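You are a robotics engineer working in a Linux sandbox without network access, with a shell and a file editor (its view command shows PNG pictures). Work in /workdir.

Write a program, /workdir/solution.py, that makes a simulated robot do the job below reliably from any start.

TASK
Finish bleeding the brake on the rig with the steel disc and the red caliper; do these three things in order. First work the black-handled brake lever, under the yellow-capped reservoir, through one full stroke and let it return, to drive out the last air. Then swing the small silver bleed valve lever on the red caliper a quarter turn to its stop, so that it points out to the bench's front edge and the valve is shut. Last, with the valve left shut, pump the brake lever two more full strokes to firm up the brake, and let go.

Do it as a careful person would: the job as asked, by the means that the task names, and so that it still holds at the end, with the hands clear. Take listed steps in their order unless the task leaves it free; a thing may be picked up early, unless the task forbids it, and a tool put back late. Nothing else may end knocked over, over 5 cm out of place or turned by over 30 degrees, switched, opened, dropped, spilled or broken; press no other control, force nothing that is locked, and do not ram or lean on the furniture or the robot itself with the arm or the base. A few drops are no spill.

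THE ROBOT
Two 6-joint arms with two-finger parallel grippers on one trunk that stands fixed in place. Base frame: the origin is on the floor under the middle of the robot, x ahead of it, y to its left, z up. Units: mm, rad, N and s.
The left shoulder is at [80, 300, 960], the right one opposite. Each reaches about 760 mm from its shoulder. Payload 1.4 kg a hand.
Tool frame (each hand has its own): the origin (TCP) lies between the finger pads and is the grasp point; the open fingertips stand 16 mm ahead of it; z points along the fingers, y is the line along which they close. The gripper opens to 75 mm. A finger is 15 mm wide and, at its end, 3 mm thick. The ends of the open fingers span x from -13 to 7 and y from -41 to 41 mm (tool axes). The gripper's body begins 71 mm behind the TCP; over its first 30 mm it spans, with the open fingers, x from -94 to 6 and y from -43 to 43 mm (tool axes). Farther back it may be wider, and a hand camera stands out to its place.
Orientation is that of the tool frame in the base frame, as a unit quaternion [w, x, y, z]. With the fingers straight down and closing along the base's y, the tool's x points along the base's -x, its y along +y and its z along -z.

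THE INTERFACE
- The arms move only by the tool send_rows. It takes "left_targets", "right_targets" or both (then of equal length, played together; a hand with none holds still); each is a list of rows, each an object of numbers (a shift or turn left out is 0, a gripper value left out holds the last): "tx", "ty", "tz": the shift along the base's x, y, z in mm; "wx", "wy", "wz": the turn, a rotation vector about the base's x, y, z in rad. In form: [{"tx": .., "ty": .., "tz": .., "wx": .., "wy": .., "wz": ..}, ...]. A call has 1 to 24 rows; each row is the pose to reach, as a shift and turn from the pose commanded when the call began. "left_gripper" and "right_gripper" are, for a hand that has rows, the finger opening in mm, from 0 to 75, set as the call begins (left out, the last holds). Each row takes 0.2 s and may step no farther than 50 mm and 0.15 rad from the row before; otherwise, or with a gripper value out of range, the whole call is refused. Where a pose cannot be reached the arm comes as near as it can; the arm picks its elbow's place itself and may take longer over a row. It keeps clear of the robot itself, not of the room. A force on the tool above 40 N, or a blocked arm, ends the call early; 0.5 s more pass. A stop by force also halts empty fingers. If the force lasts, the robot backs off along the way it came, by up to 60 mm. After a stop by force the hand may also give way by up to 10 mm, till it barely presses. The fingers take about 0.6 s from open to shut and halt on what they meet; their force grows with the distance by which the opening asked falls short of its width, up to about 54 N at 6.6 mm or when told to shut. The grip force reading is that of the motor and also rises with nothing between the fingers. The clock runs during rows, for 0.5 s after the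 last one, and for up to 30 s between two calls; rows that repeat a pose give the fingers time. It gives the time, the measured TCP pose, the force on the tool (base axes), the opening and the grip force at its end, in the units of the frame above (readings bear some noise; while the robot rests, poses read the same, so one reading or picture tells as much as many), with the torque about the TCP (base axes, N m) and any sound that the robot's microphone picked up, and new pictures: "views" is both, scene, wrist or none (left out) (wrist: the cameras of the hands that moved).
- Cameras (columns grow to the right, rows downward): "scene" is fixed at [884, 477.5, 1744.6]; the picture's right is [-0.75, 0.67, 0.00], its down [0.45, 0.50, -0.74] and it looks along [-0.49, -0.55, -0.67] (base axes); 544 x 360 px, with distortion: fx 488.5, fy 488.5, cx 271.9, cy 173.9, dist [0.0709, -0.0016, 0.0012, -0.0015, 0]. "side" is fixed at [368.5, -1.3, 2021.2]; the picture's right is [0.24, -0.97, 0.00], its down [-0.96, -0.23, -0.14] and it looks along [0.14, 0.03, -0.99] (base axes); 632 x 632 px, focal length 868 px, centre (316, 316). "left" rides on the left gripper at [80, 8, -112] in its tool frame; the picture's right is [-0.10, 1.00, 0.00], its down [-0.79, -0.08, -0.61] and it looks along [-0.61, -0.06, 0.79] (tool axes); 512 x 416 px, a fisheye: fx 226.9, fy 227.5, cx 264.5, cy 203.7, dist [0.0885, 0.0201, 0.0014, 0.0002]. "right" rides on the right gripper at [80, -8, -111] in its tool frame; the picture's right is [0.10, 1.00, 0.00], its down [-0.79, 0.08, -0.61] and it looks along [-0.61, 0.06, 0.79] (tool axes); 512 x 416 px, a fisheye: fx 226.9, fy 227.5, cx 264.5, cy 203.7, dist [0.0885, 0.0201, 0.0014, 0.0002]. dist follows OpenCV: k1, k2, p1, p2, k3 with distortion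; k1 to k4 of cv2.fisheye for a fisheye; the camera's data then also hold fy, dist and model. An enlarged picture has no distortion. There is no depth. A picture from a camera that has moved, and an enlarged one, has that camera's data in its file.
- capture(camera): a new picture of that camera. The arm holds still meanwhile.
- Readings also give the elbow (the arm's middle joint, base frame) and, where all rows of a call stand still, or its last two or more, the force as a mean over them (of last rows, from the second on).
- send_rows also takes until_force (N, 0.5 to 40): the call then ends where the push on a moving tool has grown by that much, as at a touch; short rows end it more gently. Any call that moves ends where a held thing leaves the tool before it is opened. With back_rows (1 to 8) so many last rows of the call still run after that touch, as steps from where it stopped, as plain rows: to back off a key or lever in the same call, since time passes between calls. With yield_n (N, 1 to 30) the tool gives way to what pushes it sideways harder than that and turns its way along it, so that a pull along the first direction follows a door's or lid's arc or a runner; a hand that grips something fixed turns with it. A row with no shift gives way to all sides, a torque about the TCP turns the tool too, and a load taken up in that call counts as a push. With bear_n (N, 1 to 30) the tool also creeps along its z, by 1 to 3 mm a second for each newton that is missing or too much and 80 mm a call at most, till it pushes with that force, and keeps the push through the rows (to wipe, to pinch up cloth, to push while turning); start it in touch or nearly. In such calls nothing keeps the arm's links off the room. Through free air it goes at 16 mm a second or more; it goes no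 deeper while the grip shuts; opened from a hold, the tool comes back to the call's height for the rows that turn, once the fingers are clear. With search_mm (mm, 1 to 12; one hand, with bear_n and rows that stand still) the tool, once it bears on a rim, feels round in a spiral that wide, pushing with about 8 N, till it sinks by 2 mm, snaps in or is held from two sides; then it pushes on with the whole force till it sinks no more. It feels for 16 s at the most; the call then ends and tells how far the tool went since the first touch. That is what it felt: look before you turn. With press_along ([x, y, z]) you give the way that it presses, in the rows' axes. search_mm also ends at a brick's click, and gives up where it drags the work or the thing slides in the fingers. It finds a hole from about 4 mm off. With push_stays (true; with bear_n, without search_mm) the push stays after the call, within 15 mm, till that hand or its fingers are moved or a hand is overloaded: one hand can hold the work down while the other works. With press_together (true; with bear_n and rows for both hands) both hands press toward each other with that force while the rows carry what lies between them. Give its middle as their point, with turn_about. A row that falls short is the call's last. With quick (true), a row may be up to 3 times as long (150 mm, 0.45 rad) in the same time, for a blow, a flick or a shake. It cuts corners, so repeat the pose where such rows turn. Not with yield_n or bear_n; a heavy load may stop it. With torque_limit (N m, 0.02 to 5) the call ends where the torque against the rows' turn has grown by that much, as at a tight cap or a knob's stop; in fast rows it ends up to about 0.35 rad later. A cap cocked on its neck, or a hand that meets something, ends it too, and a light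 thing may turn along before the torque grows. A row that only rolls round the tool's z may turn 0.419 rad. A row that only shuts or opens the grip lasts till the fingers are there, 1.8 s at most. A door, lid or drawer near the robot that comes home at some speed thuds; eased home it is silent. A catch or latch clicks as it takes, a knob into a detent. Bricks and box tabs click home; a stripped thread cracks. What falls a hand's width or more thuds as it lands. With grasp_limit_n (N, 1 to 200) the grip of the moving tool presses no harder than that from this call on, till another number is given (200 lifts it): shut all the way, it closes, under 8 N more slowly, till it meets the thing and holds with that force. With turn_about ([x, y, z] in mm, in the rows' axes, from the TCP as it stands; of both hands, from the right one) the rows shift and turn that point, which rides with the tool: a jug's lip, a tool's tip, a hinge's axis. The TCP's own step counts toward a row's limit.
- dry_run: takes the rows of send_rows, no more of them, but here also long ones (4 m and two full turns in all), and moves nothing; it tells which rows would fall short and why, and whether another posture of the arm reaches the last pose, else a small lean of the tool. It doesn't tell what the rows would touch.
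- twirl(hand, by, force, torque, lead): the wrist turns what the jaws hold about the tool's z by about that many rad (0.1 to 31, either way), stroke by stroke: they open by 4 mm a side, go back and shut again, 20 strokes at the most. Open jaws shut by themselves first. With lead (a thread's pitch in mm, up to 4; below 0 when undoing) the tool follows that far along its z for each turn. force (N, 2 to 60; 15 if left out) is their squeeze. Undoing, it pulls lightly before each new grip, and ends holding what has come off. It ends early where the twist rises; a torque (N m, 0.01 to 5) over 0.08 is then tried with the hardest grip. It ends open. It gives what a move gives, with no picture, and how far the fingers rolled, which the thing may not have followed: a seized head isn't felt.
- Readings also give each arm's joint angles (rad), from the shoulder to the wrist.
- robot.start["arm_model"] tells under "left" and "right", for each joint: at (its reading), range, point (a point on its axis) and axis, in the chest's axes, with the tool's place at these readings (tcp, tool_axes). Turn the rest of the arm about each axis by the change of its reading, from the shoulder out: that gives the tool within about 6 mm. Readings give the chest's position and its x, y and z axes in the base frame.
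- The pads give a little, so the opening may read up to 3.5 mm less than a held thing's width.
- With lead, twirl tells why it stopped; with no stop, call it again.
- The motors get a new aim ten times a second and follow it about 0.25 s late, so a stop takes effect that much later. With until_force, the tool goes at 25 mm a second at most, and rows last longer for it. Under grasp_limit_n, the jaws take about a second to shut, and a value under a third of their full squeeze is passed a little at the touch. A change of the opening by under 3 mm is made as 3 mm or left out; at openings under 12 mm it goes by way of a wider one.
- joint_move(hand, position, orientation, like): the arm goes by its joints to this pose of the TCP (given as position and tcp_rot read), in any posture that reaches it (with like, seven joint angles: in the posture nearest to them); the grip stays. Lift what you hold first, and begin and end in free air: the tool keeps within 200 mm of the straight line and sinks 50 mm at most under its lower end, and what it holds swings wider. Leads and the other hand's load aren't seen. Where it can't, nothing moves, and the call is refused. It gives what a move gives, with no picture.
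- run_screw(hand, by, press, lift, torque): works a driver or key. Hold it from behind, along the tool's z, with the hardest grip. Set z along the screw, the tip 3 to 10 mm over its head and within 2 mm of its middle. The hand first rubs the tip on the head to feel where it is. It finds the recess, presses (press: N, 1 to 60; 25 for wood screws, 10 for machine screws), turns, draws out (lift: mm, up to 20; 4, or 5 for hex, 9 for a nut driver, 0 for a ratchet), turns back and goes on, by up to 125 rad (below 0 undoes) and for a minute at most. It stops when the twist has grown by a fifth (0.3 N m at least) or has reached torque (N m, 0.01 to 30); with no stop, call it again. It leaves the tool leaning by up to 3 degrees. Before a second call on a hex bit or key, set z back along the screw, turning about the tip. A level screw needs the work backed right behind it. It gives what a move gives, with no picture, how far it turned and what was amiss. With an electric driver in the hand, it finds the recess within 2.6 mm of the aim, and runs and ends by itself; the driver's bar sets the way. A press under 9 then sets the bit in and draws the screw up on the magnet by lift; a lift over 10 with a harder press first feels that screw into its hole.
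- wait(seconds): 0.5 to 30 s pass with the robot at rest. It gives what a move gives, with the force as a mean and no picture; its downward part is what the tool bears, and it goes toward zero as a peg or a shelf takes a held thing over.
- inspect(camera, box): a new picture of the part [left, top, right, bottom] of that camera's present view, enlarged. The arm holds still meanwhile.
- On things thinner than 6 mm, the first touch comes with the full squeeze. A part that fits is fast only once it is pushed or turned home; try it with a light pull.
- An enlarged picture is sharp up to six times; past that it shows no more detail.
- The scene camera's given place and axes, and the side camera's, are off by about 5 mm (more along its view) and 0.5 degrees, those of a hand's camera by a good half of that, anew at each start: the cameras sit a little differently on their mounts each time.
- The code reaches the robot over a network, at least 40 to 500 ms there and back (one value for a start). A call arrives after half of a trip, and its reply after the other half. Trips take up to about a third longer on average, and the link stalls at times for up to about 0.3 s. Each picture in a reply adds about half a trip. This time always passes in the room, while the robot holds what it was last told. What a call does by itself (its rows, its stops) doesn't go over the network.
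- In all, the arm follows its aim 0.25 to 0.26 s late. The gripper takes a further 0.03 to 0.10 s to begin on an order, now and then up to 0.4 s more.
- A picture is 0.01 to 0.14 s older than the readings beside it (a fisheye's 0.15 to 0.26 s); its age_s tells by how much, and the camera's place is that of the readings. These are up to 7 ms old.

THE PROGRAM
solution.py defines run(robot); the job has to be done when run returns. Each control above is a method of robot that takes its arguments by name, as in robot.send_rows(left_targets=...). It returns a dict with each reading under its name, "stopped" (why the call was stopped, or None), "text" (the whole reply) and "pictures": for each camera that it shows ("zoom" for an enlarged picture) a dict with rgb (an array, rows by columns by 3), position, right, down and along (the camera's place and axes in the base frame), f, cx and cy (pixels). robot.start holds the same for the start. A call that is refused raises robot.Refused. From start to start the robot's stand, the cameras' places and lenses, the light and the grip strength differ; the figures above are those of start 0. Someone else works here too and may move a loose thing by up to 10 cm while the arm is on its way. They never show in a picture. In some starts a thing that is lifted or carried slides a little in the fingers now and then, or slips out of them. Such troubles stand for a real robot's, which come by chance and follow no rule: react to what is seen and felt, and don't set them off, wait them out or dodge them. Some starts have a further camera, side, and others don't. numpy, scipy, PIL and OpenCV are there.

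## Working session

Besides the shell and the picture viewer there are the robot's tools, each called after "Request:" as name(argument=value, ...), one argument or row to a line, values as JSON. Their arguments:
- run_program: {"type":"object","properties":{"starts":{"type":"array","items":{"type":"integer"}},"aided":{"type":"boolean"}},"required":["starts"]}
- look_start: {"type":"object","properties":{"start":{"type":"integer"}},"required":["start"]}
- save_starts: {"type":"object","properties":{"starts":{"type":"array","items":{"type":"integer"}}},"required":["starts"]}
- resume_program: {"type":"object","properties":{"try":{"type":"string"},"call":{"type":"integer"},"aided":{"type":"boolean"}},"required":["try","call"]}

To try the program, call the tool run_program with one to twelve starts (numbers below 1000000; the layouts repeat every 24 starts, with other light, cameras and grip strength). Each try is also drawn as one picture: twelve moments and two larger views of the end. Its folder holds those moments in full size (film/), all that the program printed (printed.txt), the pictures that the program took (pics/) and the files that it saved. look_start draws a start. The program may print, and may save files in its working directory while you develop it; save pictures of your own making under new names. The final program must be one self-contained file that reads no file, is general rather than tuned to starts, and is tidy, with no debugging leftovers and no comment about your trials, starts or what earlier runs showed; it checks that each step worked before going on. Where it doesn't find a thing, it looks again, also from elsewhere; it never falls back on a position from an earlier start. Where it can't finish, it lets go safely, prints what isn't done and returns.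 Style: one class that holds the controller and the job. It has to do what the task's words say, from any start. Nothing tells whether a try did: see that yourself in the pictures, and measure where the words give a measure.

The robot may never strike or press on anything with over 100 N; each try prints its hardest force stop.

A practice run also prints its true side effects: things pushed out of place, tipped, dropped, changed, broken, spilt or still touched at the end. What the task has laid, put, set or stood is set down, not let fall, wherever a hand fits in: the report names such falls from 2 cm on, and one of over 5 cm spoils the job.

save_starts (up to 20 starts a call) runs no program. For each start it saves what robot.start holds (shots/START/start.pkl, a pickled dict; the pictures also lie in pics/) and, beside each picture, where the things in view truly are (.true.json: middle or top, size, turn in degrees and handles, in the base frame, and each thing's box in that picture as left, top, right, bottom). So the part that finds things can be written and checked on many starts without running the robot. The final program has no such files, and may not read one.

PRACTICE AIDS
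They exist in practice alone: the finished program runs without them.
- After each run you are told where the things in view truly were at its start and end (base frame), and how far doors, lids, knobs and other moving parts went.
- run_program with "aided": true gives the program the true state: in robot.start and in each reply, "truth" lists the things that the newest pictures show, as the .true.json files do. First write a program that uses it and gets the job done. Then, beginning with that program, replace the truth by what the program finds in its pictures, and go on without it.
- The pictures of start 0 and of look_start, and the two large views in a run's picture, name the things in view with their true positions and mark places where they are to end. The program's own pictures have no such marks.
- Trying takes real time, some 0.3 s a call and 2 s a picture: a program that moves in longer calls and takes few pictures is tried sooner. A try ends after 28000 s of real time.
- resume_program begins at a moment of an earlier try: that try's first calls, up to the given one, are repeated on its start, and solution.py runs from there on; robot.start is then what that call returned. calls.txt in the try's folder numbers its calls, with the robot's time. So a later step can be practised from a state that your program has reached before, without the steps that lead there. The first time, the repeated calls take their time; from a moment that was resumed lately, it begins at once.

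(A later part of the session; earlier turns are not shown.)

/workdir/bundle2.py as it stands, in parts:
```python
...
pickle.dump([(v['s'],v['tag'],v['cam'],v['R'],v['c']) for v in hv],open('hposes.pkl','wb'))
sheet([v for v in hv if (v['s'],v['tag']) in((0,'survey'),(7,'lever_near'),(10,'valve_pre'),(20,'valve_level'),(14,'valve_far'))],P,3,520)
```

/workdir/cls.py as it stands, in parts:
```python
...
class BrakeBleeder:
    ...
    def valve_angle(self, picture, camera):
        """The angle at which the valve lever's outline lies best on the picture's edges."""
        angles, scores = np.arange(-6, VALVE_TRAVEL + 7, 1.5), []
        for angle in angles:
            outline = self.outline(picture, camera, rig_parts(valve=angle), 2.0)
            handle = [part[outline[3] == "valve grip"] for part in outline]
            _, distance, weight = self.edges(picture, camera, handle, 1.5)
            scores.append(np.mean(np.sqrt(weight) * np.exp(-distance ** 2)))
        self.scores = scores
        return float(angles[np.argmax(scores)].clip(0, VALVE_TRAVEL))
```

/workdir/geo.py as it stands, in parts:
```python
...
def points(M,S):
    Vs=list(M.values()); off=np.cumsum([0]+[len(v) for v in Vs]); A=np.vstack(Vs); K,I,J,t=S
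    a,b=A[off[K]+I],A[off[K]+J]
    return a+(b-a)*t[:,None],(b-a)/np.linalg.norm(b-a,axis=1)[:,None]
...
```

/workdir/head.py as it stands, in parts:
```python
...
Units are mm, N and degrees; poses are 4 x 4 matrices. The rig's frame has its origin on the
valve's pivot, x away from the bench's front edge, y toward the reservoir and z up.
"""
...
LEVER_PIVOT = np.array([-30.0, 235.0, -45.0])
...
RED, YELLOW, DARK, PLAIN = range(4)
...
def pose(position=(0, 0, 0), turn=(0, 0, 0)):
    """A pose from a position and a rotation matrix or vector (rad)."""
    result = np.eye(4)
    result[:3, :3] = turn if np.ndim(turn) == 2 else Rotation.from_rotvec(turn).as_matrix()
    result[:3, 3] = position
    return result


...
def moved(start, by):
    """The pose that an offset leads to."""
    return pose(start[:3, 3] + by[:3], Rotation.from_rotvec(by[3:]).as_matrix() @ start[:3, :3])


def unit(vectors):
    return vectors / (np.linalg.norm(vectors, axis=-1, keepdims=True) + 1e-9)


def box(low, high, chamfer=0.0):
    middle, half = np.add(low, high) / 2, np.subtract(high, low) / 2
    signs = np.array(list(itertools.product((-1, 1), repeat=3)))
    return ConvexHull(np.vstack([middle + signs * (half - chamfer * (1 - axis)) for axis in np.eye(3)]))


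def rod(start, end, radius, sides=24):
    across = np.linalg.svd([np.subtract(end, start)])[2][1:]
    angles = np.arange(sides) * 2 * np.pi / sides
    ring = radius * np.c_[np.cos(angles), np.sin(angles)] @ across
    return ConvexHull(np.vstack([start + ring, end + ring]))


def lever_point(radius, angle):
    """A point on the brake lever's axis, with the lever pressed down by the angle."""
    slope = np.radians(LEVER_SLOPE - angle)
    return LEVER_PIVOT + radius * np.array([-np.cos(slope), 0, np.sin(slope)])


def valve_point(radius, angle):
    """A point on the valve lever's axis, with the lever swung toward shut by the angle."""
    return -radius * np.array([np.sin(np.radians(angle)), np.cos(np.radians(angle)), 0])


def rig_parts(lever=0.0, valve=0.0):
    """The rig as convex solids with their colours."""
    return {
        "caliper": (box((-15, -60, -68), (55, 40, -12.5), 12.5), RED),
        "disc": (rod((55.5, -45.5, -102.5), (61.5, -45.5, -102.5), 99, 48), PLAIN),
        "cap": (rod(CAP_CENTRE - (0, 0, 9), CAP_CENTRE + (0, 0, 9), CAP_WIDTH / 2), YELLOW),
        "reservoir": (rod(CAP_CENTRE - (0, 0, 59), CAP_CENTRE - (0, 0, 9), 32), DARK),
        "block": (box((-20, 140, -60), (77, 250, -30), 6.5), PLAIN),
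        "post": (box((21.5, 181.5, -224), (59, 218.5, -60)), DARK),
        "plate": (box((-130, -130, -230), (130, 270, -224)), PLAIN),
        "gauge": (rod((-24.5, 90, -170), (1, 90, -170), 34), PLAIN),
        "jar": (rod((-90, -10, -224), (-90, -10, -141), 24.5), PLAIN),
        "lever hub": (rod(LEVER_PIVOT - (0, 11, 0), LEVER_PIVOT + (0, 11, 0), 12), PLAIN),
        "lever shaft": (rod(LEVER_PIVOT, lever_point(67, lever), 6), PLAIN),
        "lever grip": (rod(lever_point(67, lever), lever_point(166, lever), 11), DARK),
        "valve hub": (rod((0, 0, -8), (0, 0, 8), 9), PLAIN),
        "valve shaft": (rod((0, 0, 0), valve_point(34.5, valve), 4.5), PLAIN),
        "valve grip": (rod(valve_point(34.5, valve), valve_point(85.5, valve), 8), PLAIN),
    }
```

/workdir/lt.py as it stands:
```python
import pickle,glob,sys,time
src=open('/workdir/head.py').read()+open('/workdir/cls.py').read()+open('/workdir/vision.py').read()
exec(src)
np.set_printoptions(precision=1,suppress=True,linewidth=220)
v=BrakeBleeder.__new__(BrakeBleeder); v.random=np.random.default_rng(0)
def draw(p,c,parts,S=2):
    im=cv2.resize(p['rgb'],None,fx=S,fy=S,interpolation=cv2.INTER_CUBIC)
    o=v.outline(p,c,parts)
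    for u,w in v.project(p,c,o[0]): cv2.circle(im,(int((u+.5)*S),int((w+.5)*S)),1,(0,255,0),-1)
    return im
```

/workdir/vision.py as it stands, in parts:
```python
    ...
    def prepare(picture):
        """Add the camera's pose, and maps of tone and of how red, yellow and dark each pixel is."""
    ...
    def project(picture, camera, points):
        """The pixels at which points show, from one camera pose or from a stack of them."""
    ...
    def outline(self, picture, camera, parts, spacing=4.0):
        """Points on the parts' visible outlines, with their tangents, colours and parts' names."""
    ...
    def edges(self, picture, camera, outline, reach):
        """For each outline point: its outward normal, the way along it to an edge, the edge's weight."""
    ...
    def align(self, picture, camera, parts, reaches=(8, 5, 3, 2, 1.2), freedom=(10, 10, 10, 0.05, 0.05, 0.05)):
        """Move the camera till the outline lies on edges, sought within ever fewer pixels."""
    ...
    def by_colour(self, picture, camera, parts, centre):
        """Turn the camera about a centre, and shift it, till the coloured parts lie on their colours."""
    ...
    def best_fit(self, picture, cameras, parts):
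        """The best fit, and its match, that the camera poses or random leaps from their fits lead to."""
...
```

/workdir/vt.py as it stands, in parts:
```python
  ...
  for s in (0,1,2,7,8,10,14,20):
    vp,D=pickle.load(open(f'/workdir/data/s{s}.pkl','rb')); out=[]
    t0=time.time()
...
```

View /workdir/m.jpg

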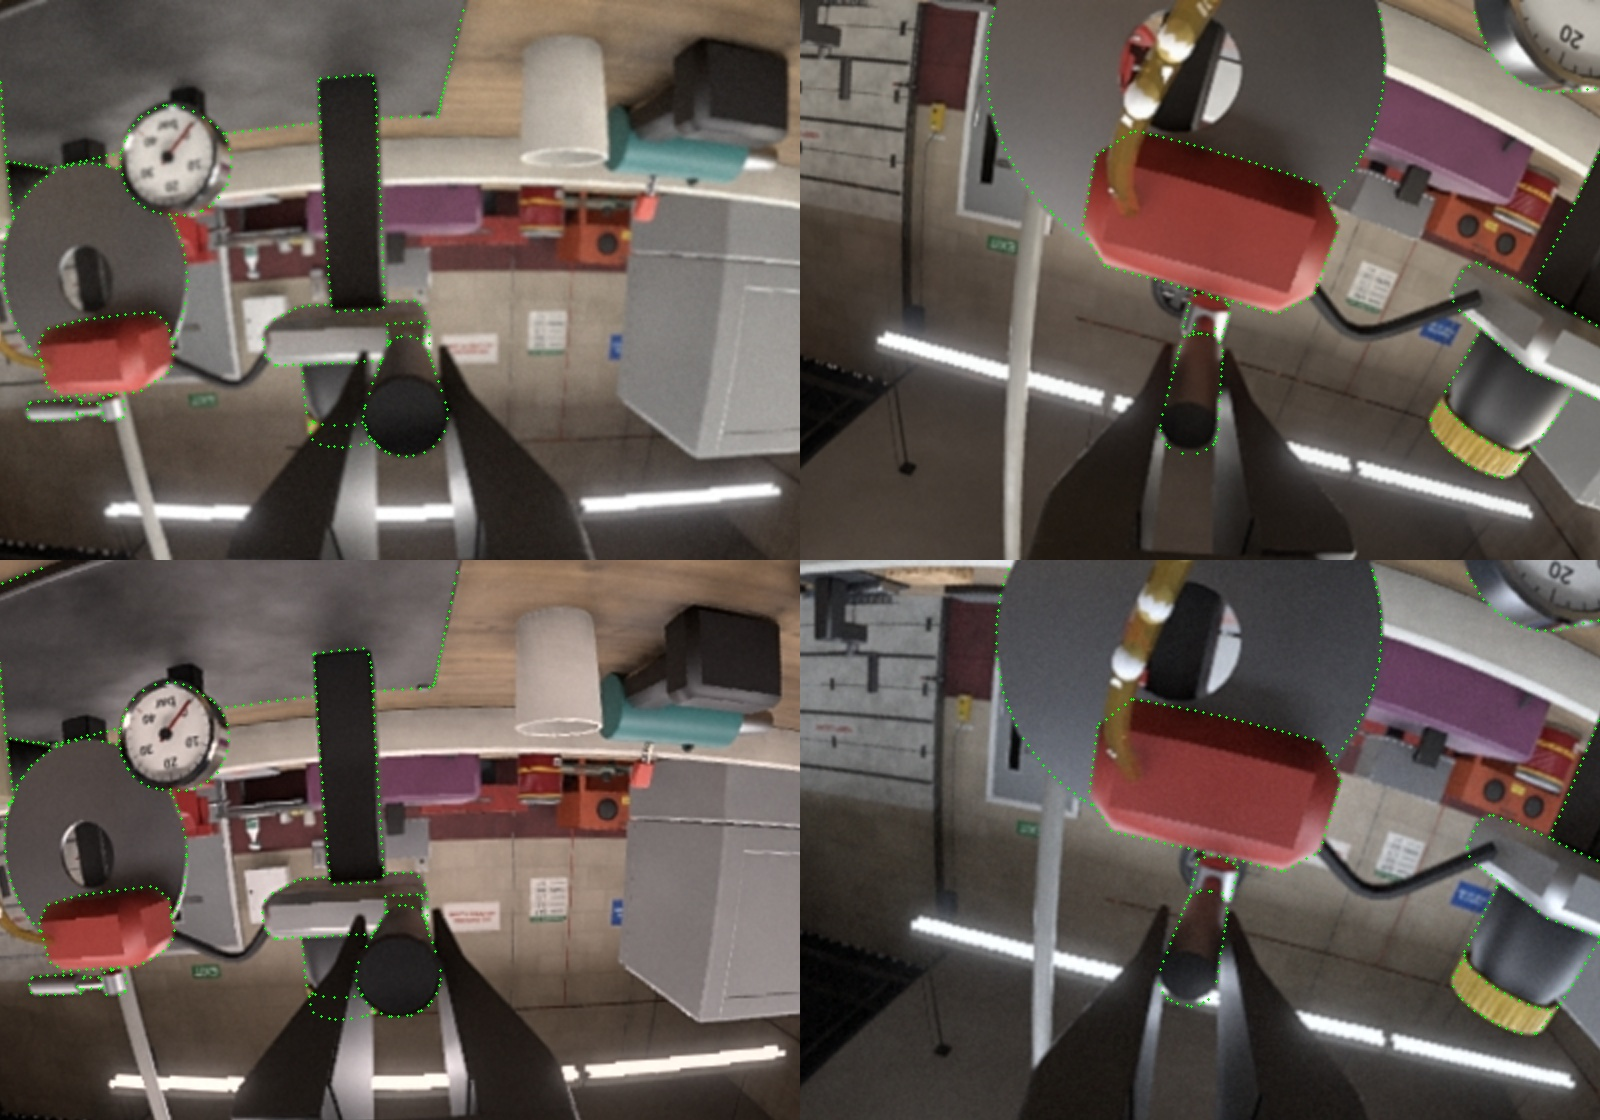

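```bash
cd /workdir && python3 - <<'EOF'
exec(open('/workdir/lt.py').read())
def scan(p,c,name,angles,reach,**kw):
    sc=[]
    for a in angles:
        o=v.outline(p,c,rig_parts(**{name:a},**kw),2.0); h=[x[o[3]==name+' grip'] for x in o]
        _,d,w=v.edges(p,c,h,reach); sc.append(np.mean(np.sqrt(w)*np.exp(-(1.5*d/reach)**2)))
    return angles[np.argmax(sc)],max(sc),np.median(sc)
for s in range(6):
    D=pickle.load(open(f'runs/008_start{s}/looks.pkl','rb'))
    for d in D:
        if d[0]=='left': last=d
        if d[0]!='left_end': continue
        _,p,place,L,V,rd,gap=d
        p=v.prepare(p); parts=rig_parts(21,90-V); g=place@np.linalg.inv(rd)@p['pose']
        fixed={k:x for k,x in parts.items() if not k.startswith('lever g')}
        c,q=v.best_fit(p,[g]+v.by_colour(p,g,fixed,place[:3,3])[:3],parts)
        T=c@np.linalg.inv(g)@place
        r=T[:3,3]-LEVER_PIVOT
        p0=v.prepare(last[1])
        print(s,'%.2f'%q,'true',L,'tcp %.1f'%(16-np.degrees(np.arctan2(r[2],-r[0]))),'scan %.2f %.2f %.2f'%scan(p,c,'lever',np.arange(12,27,.25),1.5),'| %.2f %.2f %.2f'%scan(p,c,'lever',np.arange(12,27,.25),2.5),'| rest %.2f %.2f %.2f'%scan(p0,last[2],'lever',np.arange(-4,8,.25),1.5))
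EOF
```

```text
0 0.70 true 21.3 tcp 20.7 scan 21.00 0.38 0.05 | 21.00 0.44 0.08 | rest 0.00 0.46 0.06
0 0.68 true 20.2 tcp 21.6 scan 21.00 0.43 0.05 | 21.00 0.47 0.08 | rest 0.00 0.39 0.06
0 0.66 true 22.0 tcp 22.8 scan 22.00 0.22 0.05 | 22.00 0.33 0.09 | rest 0.00 0.39 0.06
1 0.68 true 20.5 tcp 22.1 scan 21.00 0.46 0.06 | 21.00 0.48 0.09 | rest 0.00 0.47 0.07
1 0.68 true 20.1 tcp 22.2 scan 21.00 0.47 0.06 | 21.00 0.50 0.09 | rest 0.00 0.45 0.07
1 0.67 true 20.5 tcp 22.3 scan 21.00 0.46 0.05 | 21.00 0.48 0.09 | rest 0.00 0.45 0.07
2 0.67 true 22.0 tcp 22.2 scan 21.00 0.43 0.09 | 21.00 0.49 0.13 | rest 0.00 0.50 0.06
2 0.71 true 22.0 tcp 22.8 scan 21.00 0.41 0.09 | 21.25 0.48 0.12 | rest 0.00 0.51 0.07
2 0.70 true 22.0 tcp 22.6 scan 21.00 0.44 0.07 | 21.00 0.50 0.11 | rest 0.00 0.51 0.07
3 0.72 true 20.5 tcp 22.7 scan 21.00 0.50 0.05 | 21.00 0.53 0.10 | rest 0.00 0.50 0.05
3 0.68 true 19.7 tcp 22.0 scan 21.00 0.48 0.05 | 21.00 0.52 0.09 | rest 0.00 0.51 0.06
3 0.72 true 20.7 tcp 21.7 scan 21.00 0.48 0.05 | 21.00 0.50 0.09 | rest 0.00 0.51 0.06
4 0.69 true 22.0 tcp 22.2 scan 21.00 0.46 0.07 | 21.00 0.52 0.11 | rest 0.00 0.55 0.06
4 0.73 true 22.0 tcp 22.2 scan 21.00 0.43 0.08 | 21.00 0.49 0.11 | rest 0.00 0.59 0.07
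4 0.73 true 22.0 tcp 22.8 scan 21.75 0.28 0.07 | 21.75 0.40 0.11 | rest 0.00 0.59 0.07
5 0.71 true 22.0 tcp 21.8 scan 21.25 0.37 0.08 | 21.25 0.45 0.11 | rest 0.00 0.51 0.06
5 0.71 true 22.0 tcp 22.0 scan 21.00 0.37 0.09 | 21.00 0.45 0.12 | rest 0.00 0.45 0.06
5 0.70 true 22.0 tcp 21.7 scan 21.00 0.42 0.09 | 21.00 0.49 0.13 | rest 0.00 0.45 0.06
```

```bash
cd /workdir && cat >> lt.py <<'EOF'
def scan(p,c,name,angles,reach,**kw):
    sc=[]
    for a in angles:
        o=v.outline(p,c,rig_parts(**{name:a},**kw),2.0); h=[x[o[3]==name+' grip'] for x in o]
        _,d,w=v.edges(p,c,h,reach); sc.append(np.mean(np.sqrt(w)*np.exp(-(1.5*d/reach)**2)))
    return angles[np.argmax(sc)],max(sc),np.median(sc)
EOF
cat > t1.py <<'EOF'
exec(open('/workdir/lt.py').read())
for s in range(int(sys.argv[1]),int(sys.argv[2])):
    D=pickle.load(open(f'runs/008_start{s}/looks.pkl','rb'))
    for d in D:
        if d[0]=='left': last=d
        if d[0]!='left_end': continue
        _,p,place,L,V,rd,gap=d
        p=v.prepare(p); parts=rig_parts(21,90-V); g=place@np.linalg.inv(rd)@p['pose']
        fixed={k:x for k,x in parts.items() if not k.startswith('lever ')}
        c,q=v.best_fit(p,[g]+v.by_colour(p,g,fixed,place[:3,3])[:3],fixed)
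        c,q=v.align(p,c,fixed,(2,1.2,1.2))
        T=c@np.linalg.inv(g)@place
        r=T[:3,3]-LEVER_PIVOT
        p0=v.prepare(last[1]); c0,_=v.align(p0,last[2],fixed,(2,1.2,1.2))
        a=scan(p,c,'lever',np.arange(12,27,.25),2)
        print(s,'%.2f'%q,'true',L,'tcp %.1f'%(16-np.degrees(np.arctan2(r[2],-r[0]))-L),'scan %.2f'%(a[0]-L),'%.2f'%a[1],'| rest %.2f %.2f %.2f'%scan(p0,c0,'lever',np.arange(-4,8,.25),2))
EOF
(python3 t1.py 0 3 > g1.txt & python3 t1.py 3 6 > g2.txt; wait); cat g1.txt g2.txt
```

```text
0 0.66 true 21.3 tcp 0.0 scan 0.45 0.32 | rest 0.25 0.39 0.10
0 0.67 true 20.2 tcp 1.0 scan 0.55 0.31 | rest 0.00 0.30 0.07
0 0.65 true 22.0 tcp 1.0 scan 0.25 0.36 | rest 0.00 0.30 0.07
1 0.65 true 20.5 tcp 1.8 scan 0.75 0.42 | rest 0.00 0.28 0.07
1 0.63 true 20.1 tcp 1.7 scan 0.65 0.42 | rest 0.00 0.43 0.09
1 0.62 true 20.5 tcp 1.9 scan 0.75 0.40 | rest 0.00 0.43 0.09
2 0.72 true 22.0 tcp 1.4 scan 0.00 0.38 | rest 0.00 0.24 0.06
2 0.71 true 22.0 tcp 1.6 scan 0.00 0.42 | rest 0.00 0.27 0.07
2 0.72 true 22.0 tcp 1.4 scan 0.00 0.34 | rest 0.00 0.27 0.07
3 0.67 true 20.5 tcp 2.0 scan 0.25 0.40 | rest -0.25 0.26 0.06
3 0.66 true 19.7 tcp 0.9 scan 0.05 0.38 | rest -0.25 0.24 0.07
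3 0.69 true 20.7 tcp 1.0 scan 0.30 0.35 | rest -0.25 0.24 0.07
4 0.68 true 22.0 tcp 1.2 scan 0.00 0.32 | rest -0.50 0.25 0.07
4 0.73 true 22.0 tcp 1.1 scan 0.00 0.33 | rest -0.25 0.26 0.07
4 0.72 true 22.0 tcp 1.2 scan 0.00 0.39 | rest -0.25 0.26 0.07
5 0.70 true 22.0 tcp 0.3 scan -0.25 0.37 | rest 0.00 0.28 0.07
5 0.73 true 22.0 tcp 0.7 scan -0.25 0.35 | rest 0.00 0.26 0.07
5 0.72 true 22.0 tcp 0.6 scan 0.00 0.40 | rest 0.00 0.26 0.07
```

```bash
cd /workdir && python3 - <<'EOF'
exec(open('/workdir/lt.py').read())
def draw2(p,c,parts,mount,gap,S=1.55):
    im=cv2.resize(p['rgb'],None,fx=S,fy=S,interpolation=cv2.INTER_CUBIC)
    o=v.outline(p,c,parts); _,d,w=v.edges(p,c,o,1.5)
    for (u,y),dd,ww in zip(v.project(p,c,o[0]),d,w): cv2.circle(im,(int((u+.5)*S),int((y+.5)*S)),1,(0,255,0) if abs(dd)<1 and ww>.06 else (255,0,255) if ww>0.06 else (0,128,255),-1)
    for sg in (-1,1):
        pts=np.array([(x,sg*(gap/2+y),z) for x,y,z in [(9,-2,18),(9,5,18),(-13,-2,18),(9,-2,-71),(9,28,-71),(9,24,-50),(-60,-2,-71)]])
        h=cv2.convexHull(((v.project(p,mount,pts)+.5)*S).astype(np.int32)); cv2.polylines(im,[h],True,(255,255,0),1)
    return im
ims=[]
for s,k in ((4,1),(5,2),(2,2),(1,1)):
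    D=[d for d in pickle.load(open(f'runs/008_start{s}/looks.pkl','rb')) if d[0]=='right']
    _,p,c,val,V,rd,gap=D[k]; p=v.prepare(p)
    ims.append(draw2(p,c,rig_parts(0,90-V),np.linalg.inv(rd)@p['pose'],gap)[:500])
cv2.imwrite('m.jpg',np.vstack([np.hstack(ims[:2]),np.hstack(ims[2:])])[...,::-1],[1,92])
EOF
grep -h "look right" runs/008_start[0-5]/log.txt | cut -c1-120
```

```text
t54 look right 0.85 err [-3.8  0.9 -1.4  1.5  2.  -0.3] pl [-109.  -104.9   71.7] L -0.0 V 90.0 G -0.0
t59 look right 0.72 err [-3.7 -2.4 -0.2  0.5  2.9 -0. ] pl [ -25.6 -108.5    1.6] L -0.0 V 90.0 G -0.0
t63 look right 0.59 err [-4.9  0.3 -0.5  0.5  2.8  0.1] pl [  1.9 -70.6  -0.7] L -0.0 V 90.0 G -0.0
t100 look right 0.79 err [-3.3 -1.6 -1.5  1.5  2.  -0.5] pl [-114.5  -94.7   72.1] L -0.0 V -0.0 G -0.0
t52 look right 0.81 err [ 5.4 -1.4 11.3  1.3 -2.6  0.7] pl [-117.6  -97.6   57.4] L -0.0 V 90.0 G -0.0
t57 look right 0.66 err [-2.2  2.9 10.4 -0.4 -2.   1.3] pl [ -21.  -113.1    5.8] L -0.0 V 90.0 G -0.0
t64 look right 0.58 err [-2.2  2.9 10.4 -0.4 -2.   1.3] pl [ -4.5 -69.4  -0.8] L -0.0 V 90.0 G -0.0
t103 look right 0.76 err [ 4.4 -1.  12.3  1.1 -2.5  0.7] pl [-117.3  -94.1   68.6] L -0.0 V 0.0 G -0.0
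t55 look right 0.79 err [ 1.6 -3.1  0.9  0.5  0.7 -1.5] pl [-115.9  -98.8   67. ] L -0.0 V 90.0 G -0.0
t60 look right 0.68 err [ 5.  -0.   0.1 -0.2  1.3 -1.3] pl [ -33.  -112.6    8.3] L -0.0 V 90.0 G -0.0
t65 look right 0.60 err [ 3.3  1.1  0.5 -0.1  1.3 -1.2] pl [  0.1 -68.1  -1.6] L -0.0 V 90.0 G -0.0
t103 look right 0.75 err [ 1.4 -5.1  1.4  0.4  0.6 -1.7] pl [-108.6  -87.7   69.6] L -0.0 V -0.0 G -0.0
t55 look right 0.84 err [11.7 -4.6  0.3  0.2  0.7  1.5] pl [-123.4  -97.4   70.2] L -0.0 V 90.0 G -0.0
t60 look right 0.71 err [ 7.9 -4.7  4.5 -0.4  0.5  1.2] pl [ -24.6 -109.7   -0. ] L -0.0 V 90.0 G -0.0
t64 look right 0.61 err [ 7.4 -2.6  4.4 -0.6  0.9  1.3] pl [  2.7 -72.1   2. ] L -0.0 V 90.0 G -0.0
t106 look right 0.77 err [12.4 -6.5  0.7  0.2  0.7  1.4] pl [-115.9  -94.6   73.3] L -0.0 V -0.0 G -0.0
t56 look right 0.77 err [ 2.  -7.4  1.5 -0.9 -0.7  0.2] pl [-114.6  -98.1   67.5] L -0.0 V 90.0 G -0.0
t61 look right 0.61 err [ 1.8 -6.7  0.6 -1.2 -0.8 -0.3] pl [ -29.  -106.5    5.6] L -0.0 V 90.0 G -0.0
t68 look right 0.54 err [ 1.8 -6.7  0.6 -1.2 -0.8 -0.3] pl [  0.1 -67.5  -0.9] L -0.0 V 90.0 G -0.0
t104 look right 0.70 err [ 1.1 -9.4  2.6 -1.  -0.7 -0.3] pl [-110.2  -92.1   70.3] L -0.0 V 0.0 G -0.0
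t55 look right 0.81 err [ 0.7 -1.5 10.4  3.1 -2.8  1. ] pl [-112.3 -100.    59.2] L -0.0 V 90.0 G -0.0
t60 look right 0.66 err [-9.7 -8.3  7.9  0.6 -1.6  1.6] pl [ -16.2 -101.7    8. ] L -0.0 V 90.0 G -0.0
t66 look right 0.65 err [-9.1 -5.   9.   1.2 -1.8  1.7] pl [ -0.8 -70.9  -3.4] L -0.0 V 90.0 G -0.0
t105 look right 0.75 err [ 0.1 -4.5 10.9  2.9 -2.7  0.9] pl [-118.8  -98.2   66.5] L -0.0 V -0.0 G -0.0
```

View /workdir/m.jpg

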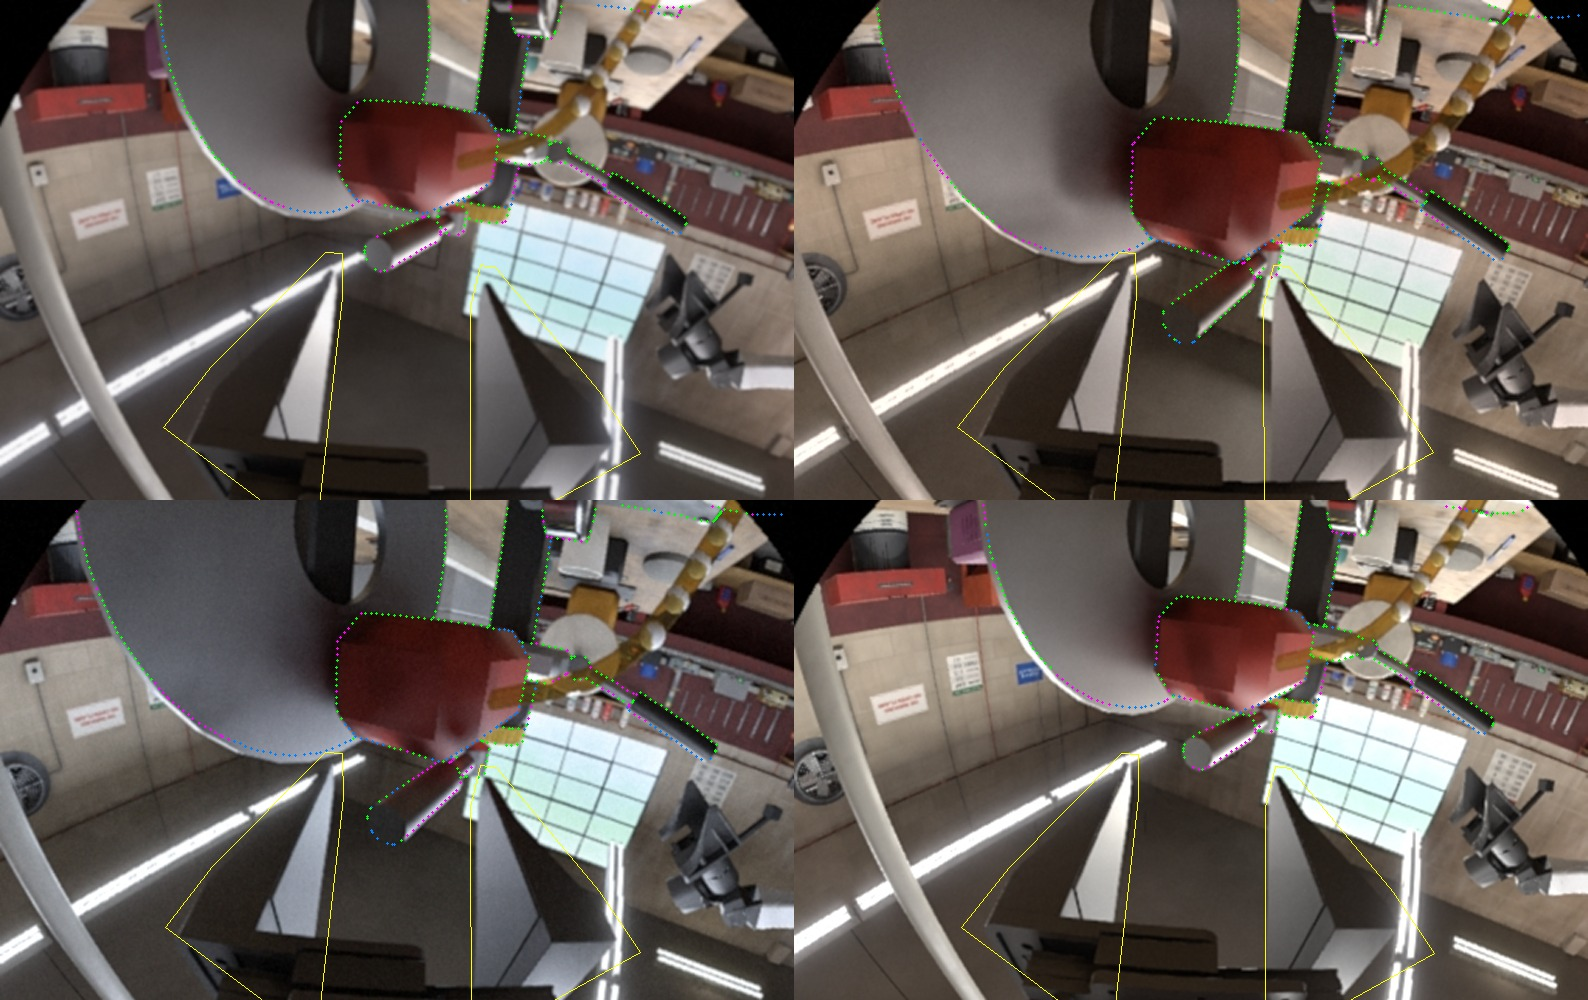

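```bash
cd /workdir && cat > ba.py <<'EOF'
exec(open('/workdir/lt.py').read())
P0=dict(cx0=-15,cy0=-60,cz0=-68,cx1=55,cy1=40,cz1=-12.5,cc=12.5, dx0=55.5,dx1=61.5,dy=-45.5,dz=-102.5,dr=99,
 kx=35,ky=185,kz0=21,kz1=39,kr=31,rr=32,rz=-29, bx0=-20,by0=140,bz0=-60,bx1=77,by1=250,bz1=-30,bc=6.5,
 px0=21.5,py0=181.5,px1=59,py1=218.5, tx0=-130,ty0=-130,tz=-224,tx1=130,ty1=270, gx0=-24.5,gx1=1,gy=90,gz=-170,gr=34,
 jx=-90,jy=-10,jz=-141,jr=24.5, hw=11,hr=12,sr=6,l0=67,l1=166,lr=11, vh0=-8,vh1=8,vhr=9,vs=4.5,v0=34.5,v1=85.5,vr=8)
def model(P,lever,valve):
    g=type('G',(),P)
    return {"caliper": (box((g.cx0,g.cy0,g.cz0),(g.cx1,g.cy1,g.cz1),g.cc), RED),
        "disc": (rod((g.dx0,g.dy,g.dz),(g.dx1,g.dy,g.dz),g.dr,48), PLAIN),
        "cap": (rod((g.kx,g.ky,g.kz0),(g.kx,g.ky,g.kz1),g.kr), YELLOW),
        "reservoir": (rod((g.kx,g.ky,g.rz),(g.kx,g.ky,g.kz0),g.rr), DARK),
        "block": (box((g.bx0,g.by0,g.bz0),(g.bx1,g.by1,g.bz1),g.bc), PLAIN),
        "post": (box((g.px0,g.py0,g.tz),(g.px1,g.py1,g.bz0)), DARK),
        "plate": (box((g.tx0,g.ty0,-230),(g.tx1,g.ty1,g.tz)), PLAIN),
        "gauge": (rod((g.gx0,g.gy,g.gz),(g.gx1,g.gy,g.gz),g.gr), PLAIN),
        "jar": (rod((g.jx,g.jy,g.tz),(g.jx,g.jy,g.jz),g.jr), PLAIN),
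        "lever hub": (rod(LEVER_PIVOT-(0,g.hw,0),LEVER_PIVOT+(0,g.hw,0),g.hr), PLAIN),
        "lever shaft": (rod(LEVER_PIVOT,lever_point(g.l0,lever),g.sr), PLAIN),
        "lever grip": (rod(lever_point(g.l0,lever),lever_point(g.l1,lever),g.lr), DARK),
        "valve hub": (rod((0,0,g.vh0),(0,0,g.vh1),g.vhr), PLAIN),
        "valve shaft": (rod((0,0,0),valve_point(g.v0,valve),g.vs), PLAIN),
        "valve grip": (rod(valve_point(g.v0,valve),valve_point(g.v1,valve),g.vr), PLAIN)}
import json,os
V=[]
for f in sorted(glob.glob('runs/00[78]_*/looks.pkl')):
    nl=0
    for d in pickle.load(open(f,'rb')):
        if d[0] in('left','right'):
            if d[0]=='left':
                nl+=1
                if nl not in(1,6): continue
            V.append([v.prepare(d[1]),d[2],0.,90*round((90-d[4])/90)])
        elif (d[0]=='left_end' and d[3]==22 and d[4]>80) or d[0]=='right_end':
            p=v.prepare(d[1]); parts=rig_parts(d[3],90-d[4]); g=d[2]@np.linalg.inv(d[5])@p['pose']
            c,q=v.best_fit(p,[g]+v.by_colour(p,g,parts,d[2][:3,3])[:3],parts)
            if q>.55: V.append([p,c,float(round(d[3])),90*round((90-d[4])/90)])
for s in (0,1,2,7,8,10,14,20):
    vp,D=pickle.load(open(f'/workdir/data/s{s}.pkl','rb'))
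    for tag,cam,p,ps,gap in D:
        if tag in('zoom','survey','valve_level'):
            p=v.prepare(p); parts=rig_parts(); g=pose(-vp)@p['pose']
            c,q=v.best_fit(p,[g]+(v.by_colour(p,g,parts,ps[0]-vp)[:3] if ps else []),parts)
            if q>.55: V.append([p,c,0.,0])
print(len(V))
P=dict(P0); K=list(P); nud=np.diag([.2,.2,.2,.001,.001,.001])
for it,reach in enumerate((4,4,3,3,2,2,1.5,1.5,1.2,1.2)):
    M={};H=np.eye(len(K))/4.;b=np.array([P0[k]-P[k] for k in K])/4.*0.2;Q=[]
    for w in V:
        p,c,L,A=w
        if (L,A) not in M: M[L,A]=[model(P,L,A)]+[model({**P,k:P[k]+.1},L,A) for k in K]
        parts=M[L,A][0]
        c,q=v.align(p,c,parts,(reach,)); w[1]=c; Q.append(q)
        o=v.outline(p,c,parts); n,d,wt=v.edges(p,c,o,reach); wt=wt/(reach*(1+(d/(.7*reach))**2))**2
        px=v.project(p,c,o[0]); Jc=(np.sum((v.project(p,np.array([moved(c,x) for x in nud]),o[0])-px)*n,2)/nud.diagonal()[:,None]).T
        N=unit(np.cross(o[1],o[0]-c[:3,3])); g=np.sum((v.project(p,c,o[0]+.1*N)-px)*n,1)/.1; N*=np.sign(g)[:,None]; g=abs(g)
        Jp=np.zeros((len(d),len(K)))
        for name in parts:
            m=o[3]==name
            if not m.any(): continue
            h0=(N[m]@parts[name][0].points.T).max(1)
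            for j in range(len(K)): Jp[m,j]=((N[m]@M[L,A][j+1][name][0].points.T).max(1)-h0)/.1*g[m]
        A_=(Jc.T*wt)@Jc+np.diag(1/np.square([10,10,10,.05,.05,.05])); B=(Jc.T*wt)@Jp
        H+=(Jp.T*wt)@Jp-B.T@np.linalg.solve(A_,B); b+=Jp.T@(wt*d)-B.T@np.linalg.solve(A_,Jc.T@(wt*d))
    st=np.linalg.solve(H,b)*1.3
    for k,x in zip(K,st): P[k]+=x
    print(it,'match %.3f min %.2f'%(np.mean(Q),np.min(Q)),'step %.2f'%abs(st).max(),flush=True)
print(' '.join('%s=%.1f(%+.1f)'%(k,P[k],P[k]-P0[k]) for k in K)); json.dump(P,open('P3.json','w'))
EOF
time python3 ba.py
```

```text
88
0 match 0.756 min 0.60 step 0.92
1 match 0.766 min 0.61 step 0.97
2 match 0.783 min 0.64 step 0.51
3 match 0.788 min 0.64 step 0.14
4 match 0.786 min 0.63 step 0.24
5 match 0.785 min 0.63 step 0.14
6 match 0.783 min 0.64 step 0.18
7 match 0.786 min 0.64 step 0.09
8 match 0.782 min 0.63 step 0.13
9 match 0.782 min 0.63 step 0.11
cx0=-15.2(-0.2) cy0=-60.4(-0.4) cz0=-67.8(+0.2) cx1=55.2(+0.2) cy1=40.0(+0.0) cz1=-12.9(-0.4) cc=12.7(+0.2) dx0=54.9(-0.6) dx1=60.3(-1.2) dy=-45.1(+0.4) dz=-100.1(+2.4) dr=99.8(+0.8) kx=34.9(-0.1) ky=185.0(-0.0) kz0=20.5(-0.5) kz1=38.8(-0.2) kr=31.2(+0.2) rr=31.9(-0.1) rz=-28.6(+0.4) bx0=-20.1(-0.1) by0=140.0(-0.0) bz0=-60.0(-0.0) bx1=76.9(-0.1) by1=250.1(+0.1) bz1=-29.6(+0.4) bc=6.6(+0.1) px0=21.1(-0.4) py0=181.1(-0.4) px1=58.1(-0.9) py1=218.4(-0.1) tx0=-129.8(+0.2) ty0=-129.8(+0.2) tz=-223.5(+0.5) tx1=129.7(-0.3) ty1=270.2(+0.2) gx0=-24.8(-0.3) gx1=0.7(-0.3) gy=89.9(-0.1) gz=-170.0(-0.0) gr=33.6(-0.4) jx=-90.2(-0.2) jy=-10.2(-0.2) jz=-141.0(-0.0) jr=24.6(+0.1) hw=10.8(-0.2) hr=12.3(+0.3) sr=7.0(+1.0) l0=67.7(+0.7) l1=165.9(-0.1) lr=10.9(-0.1) vh0=-7.9(+0.1) vh1=7.8(-0.2) vhr=8.9(-0.1) vs=4.0(-0.5) v0=34.4(-0.1) v1=85.3(-0.2) vr=8.0(+0.0)
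real	1m32.920s
user	2m44.911s
sys	0m0.546s
```

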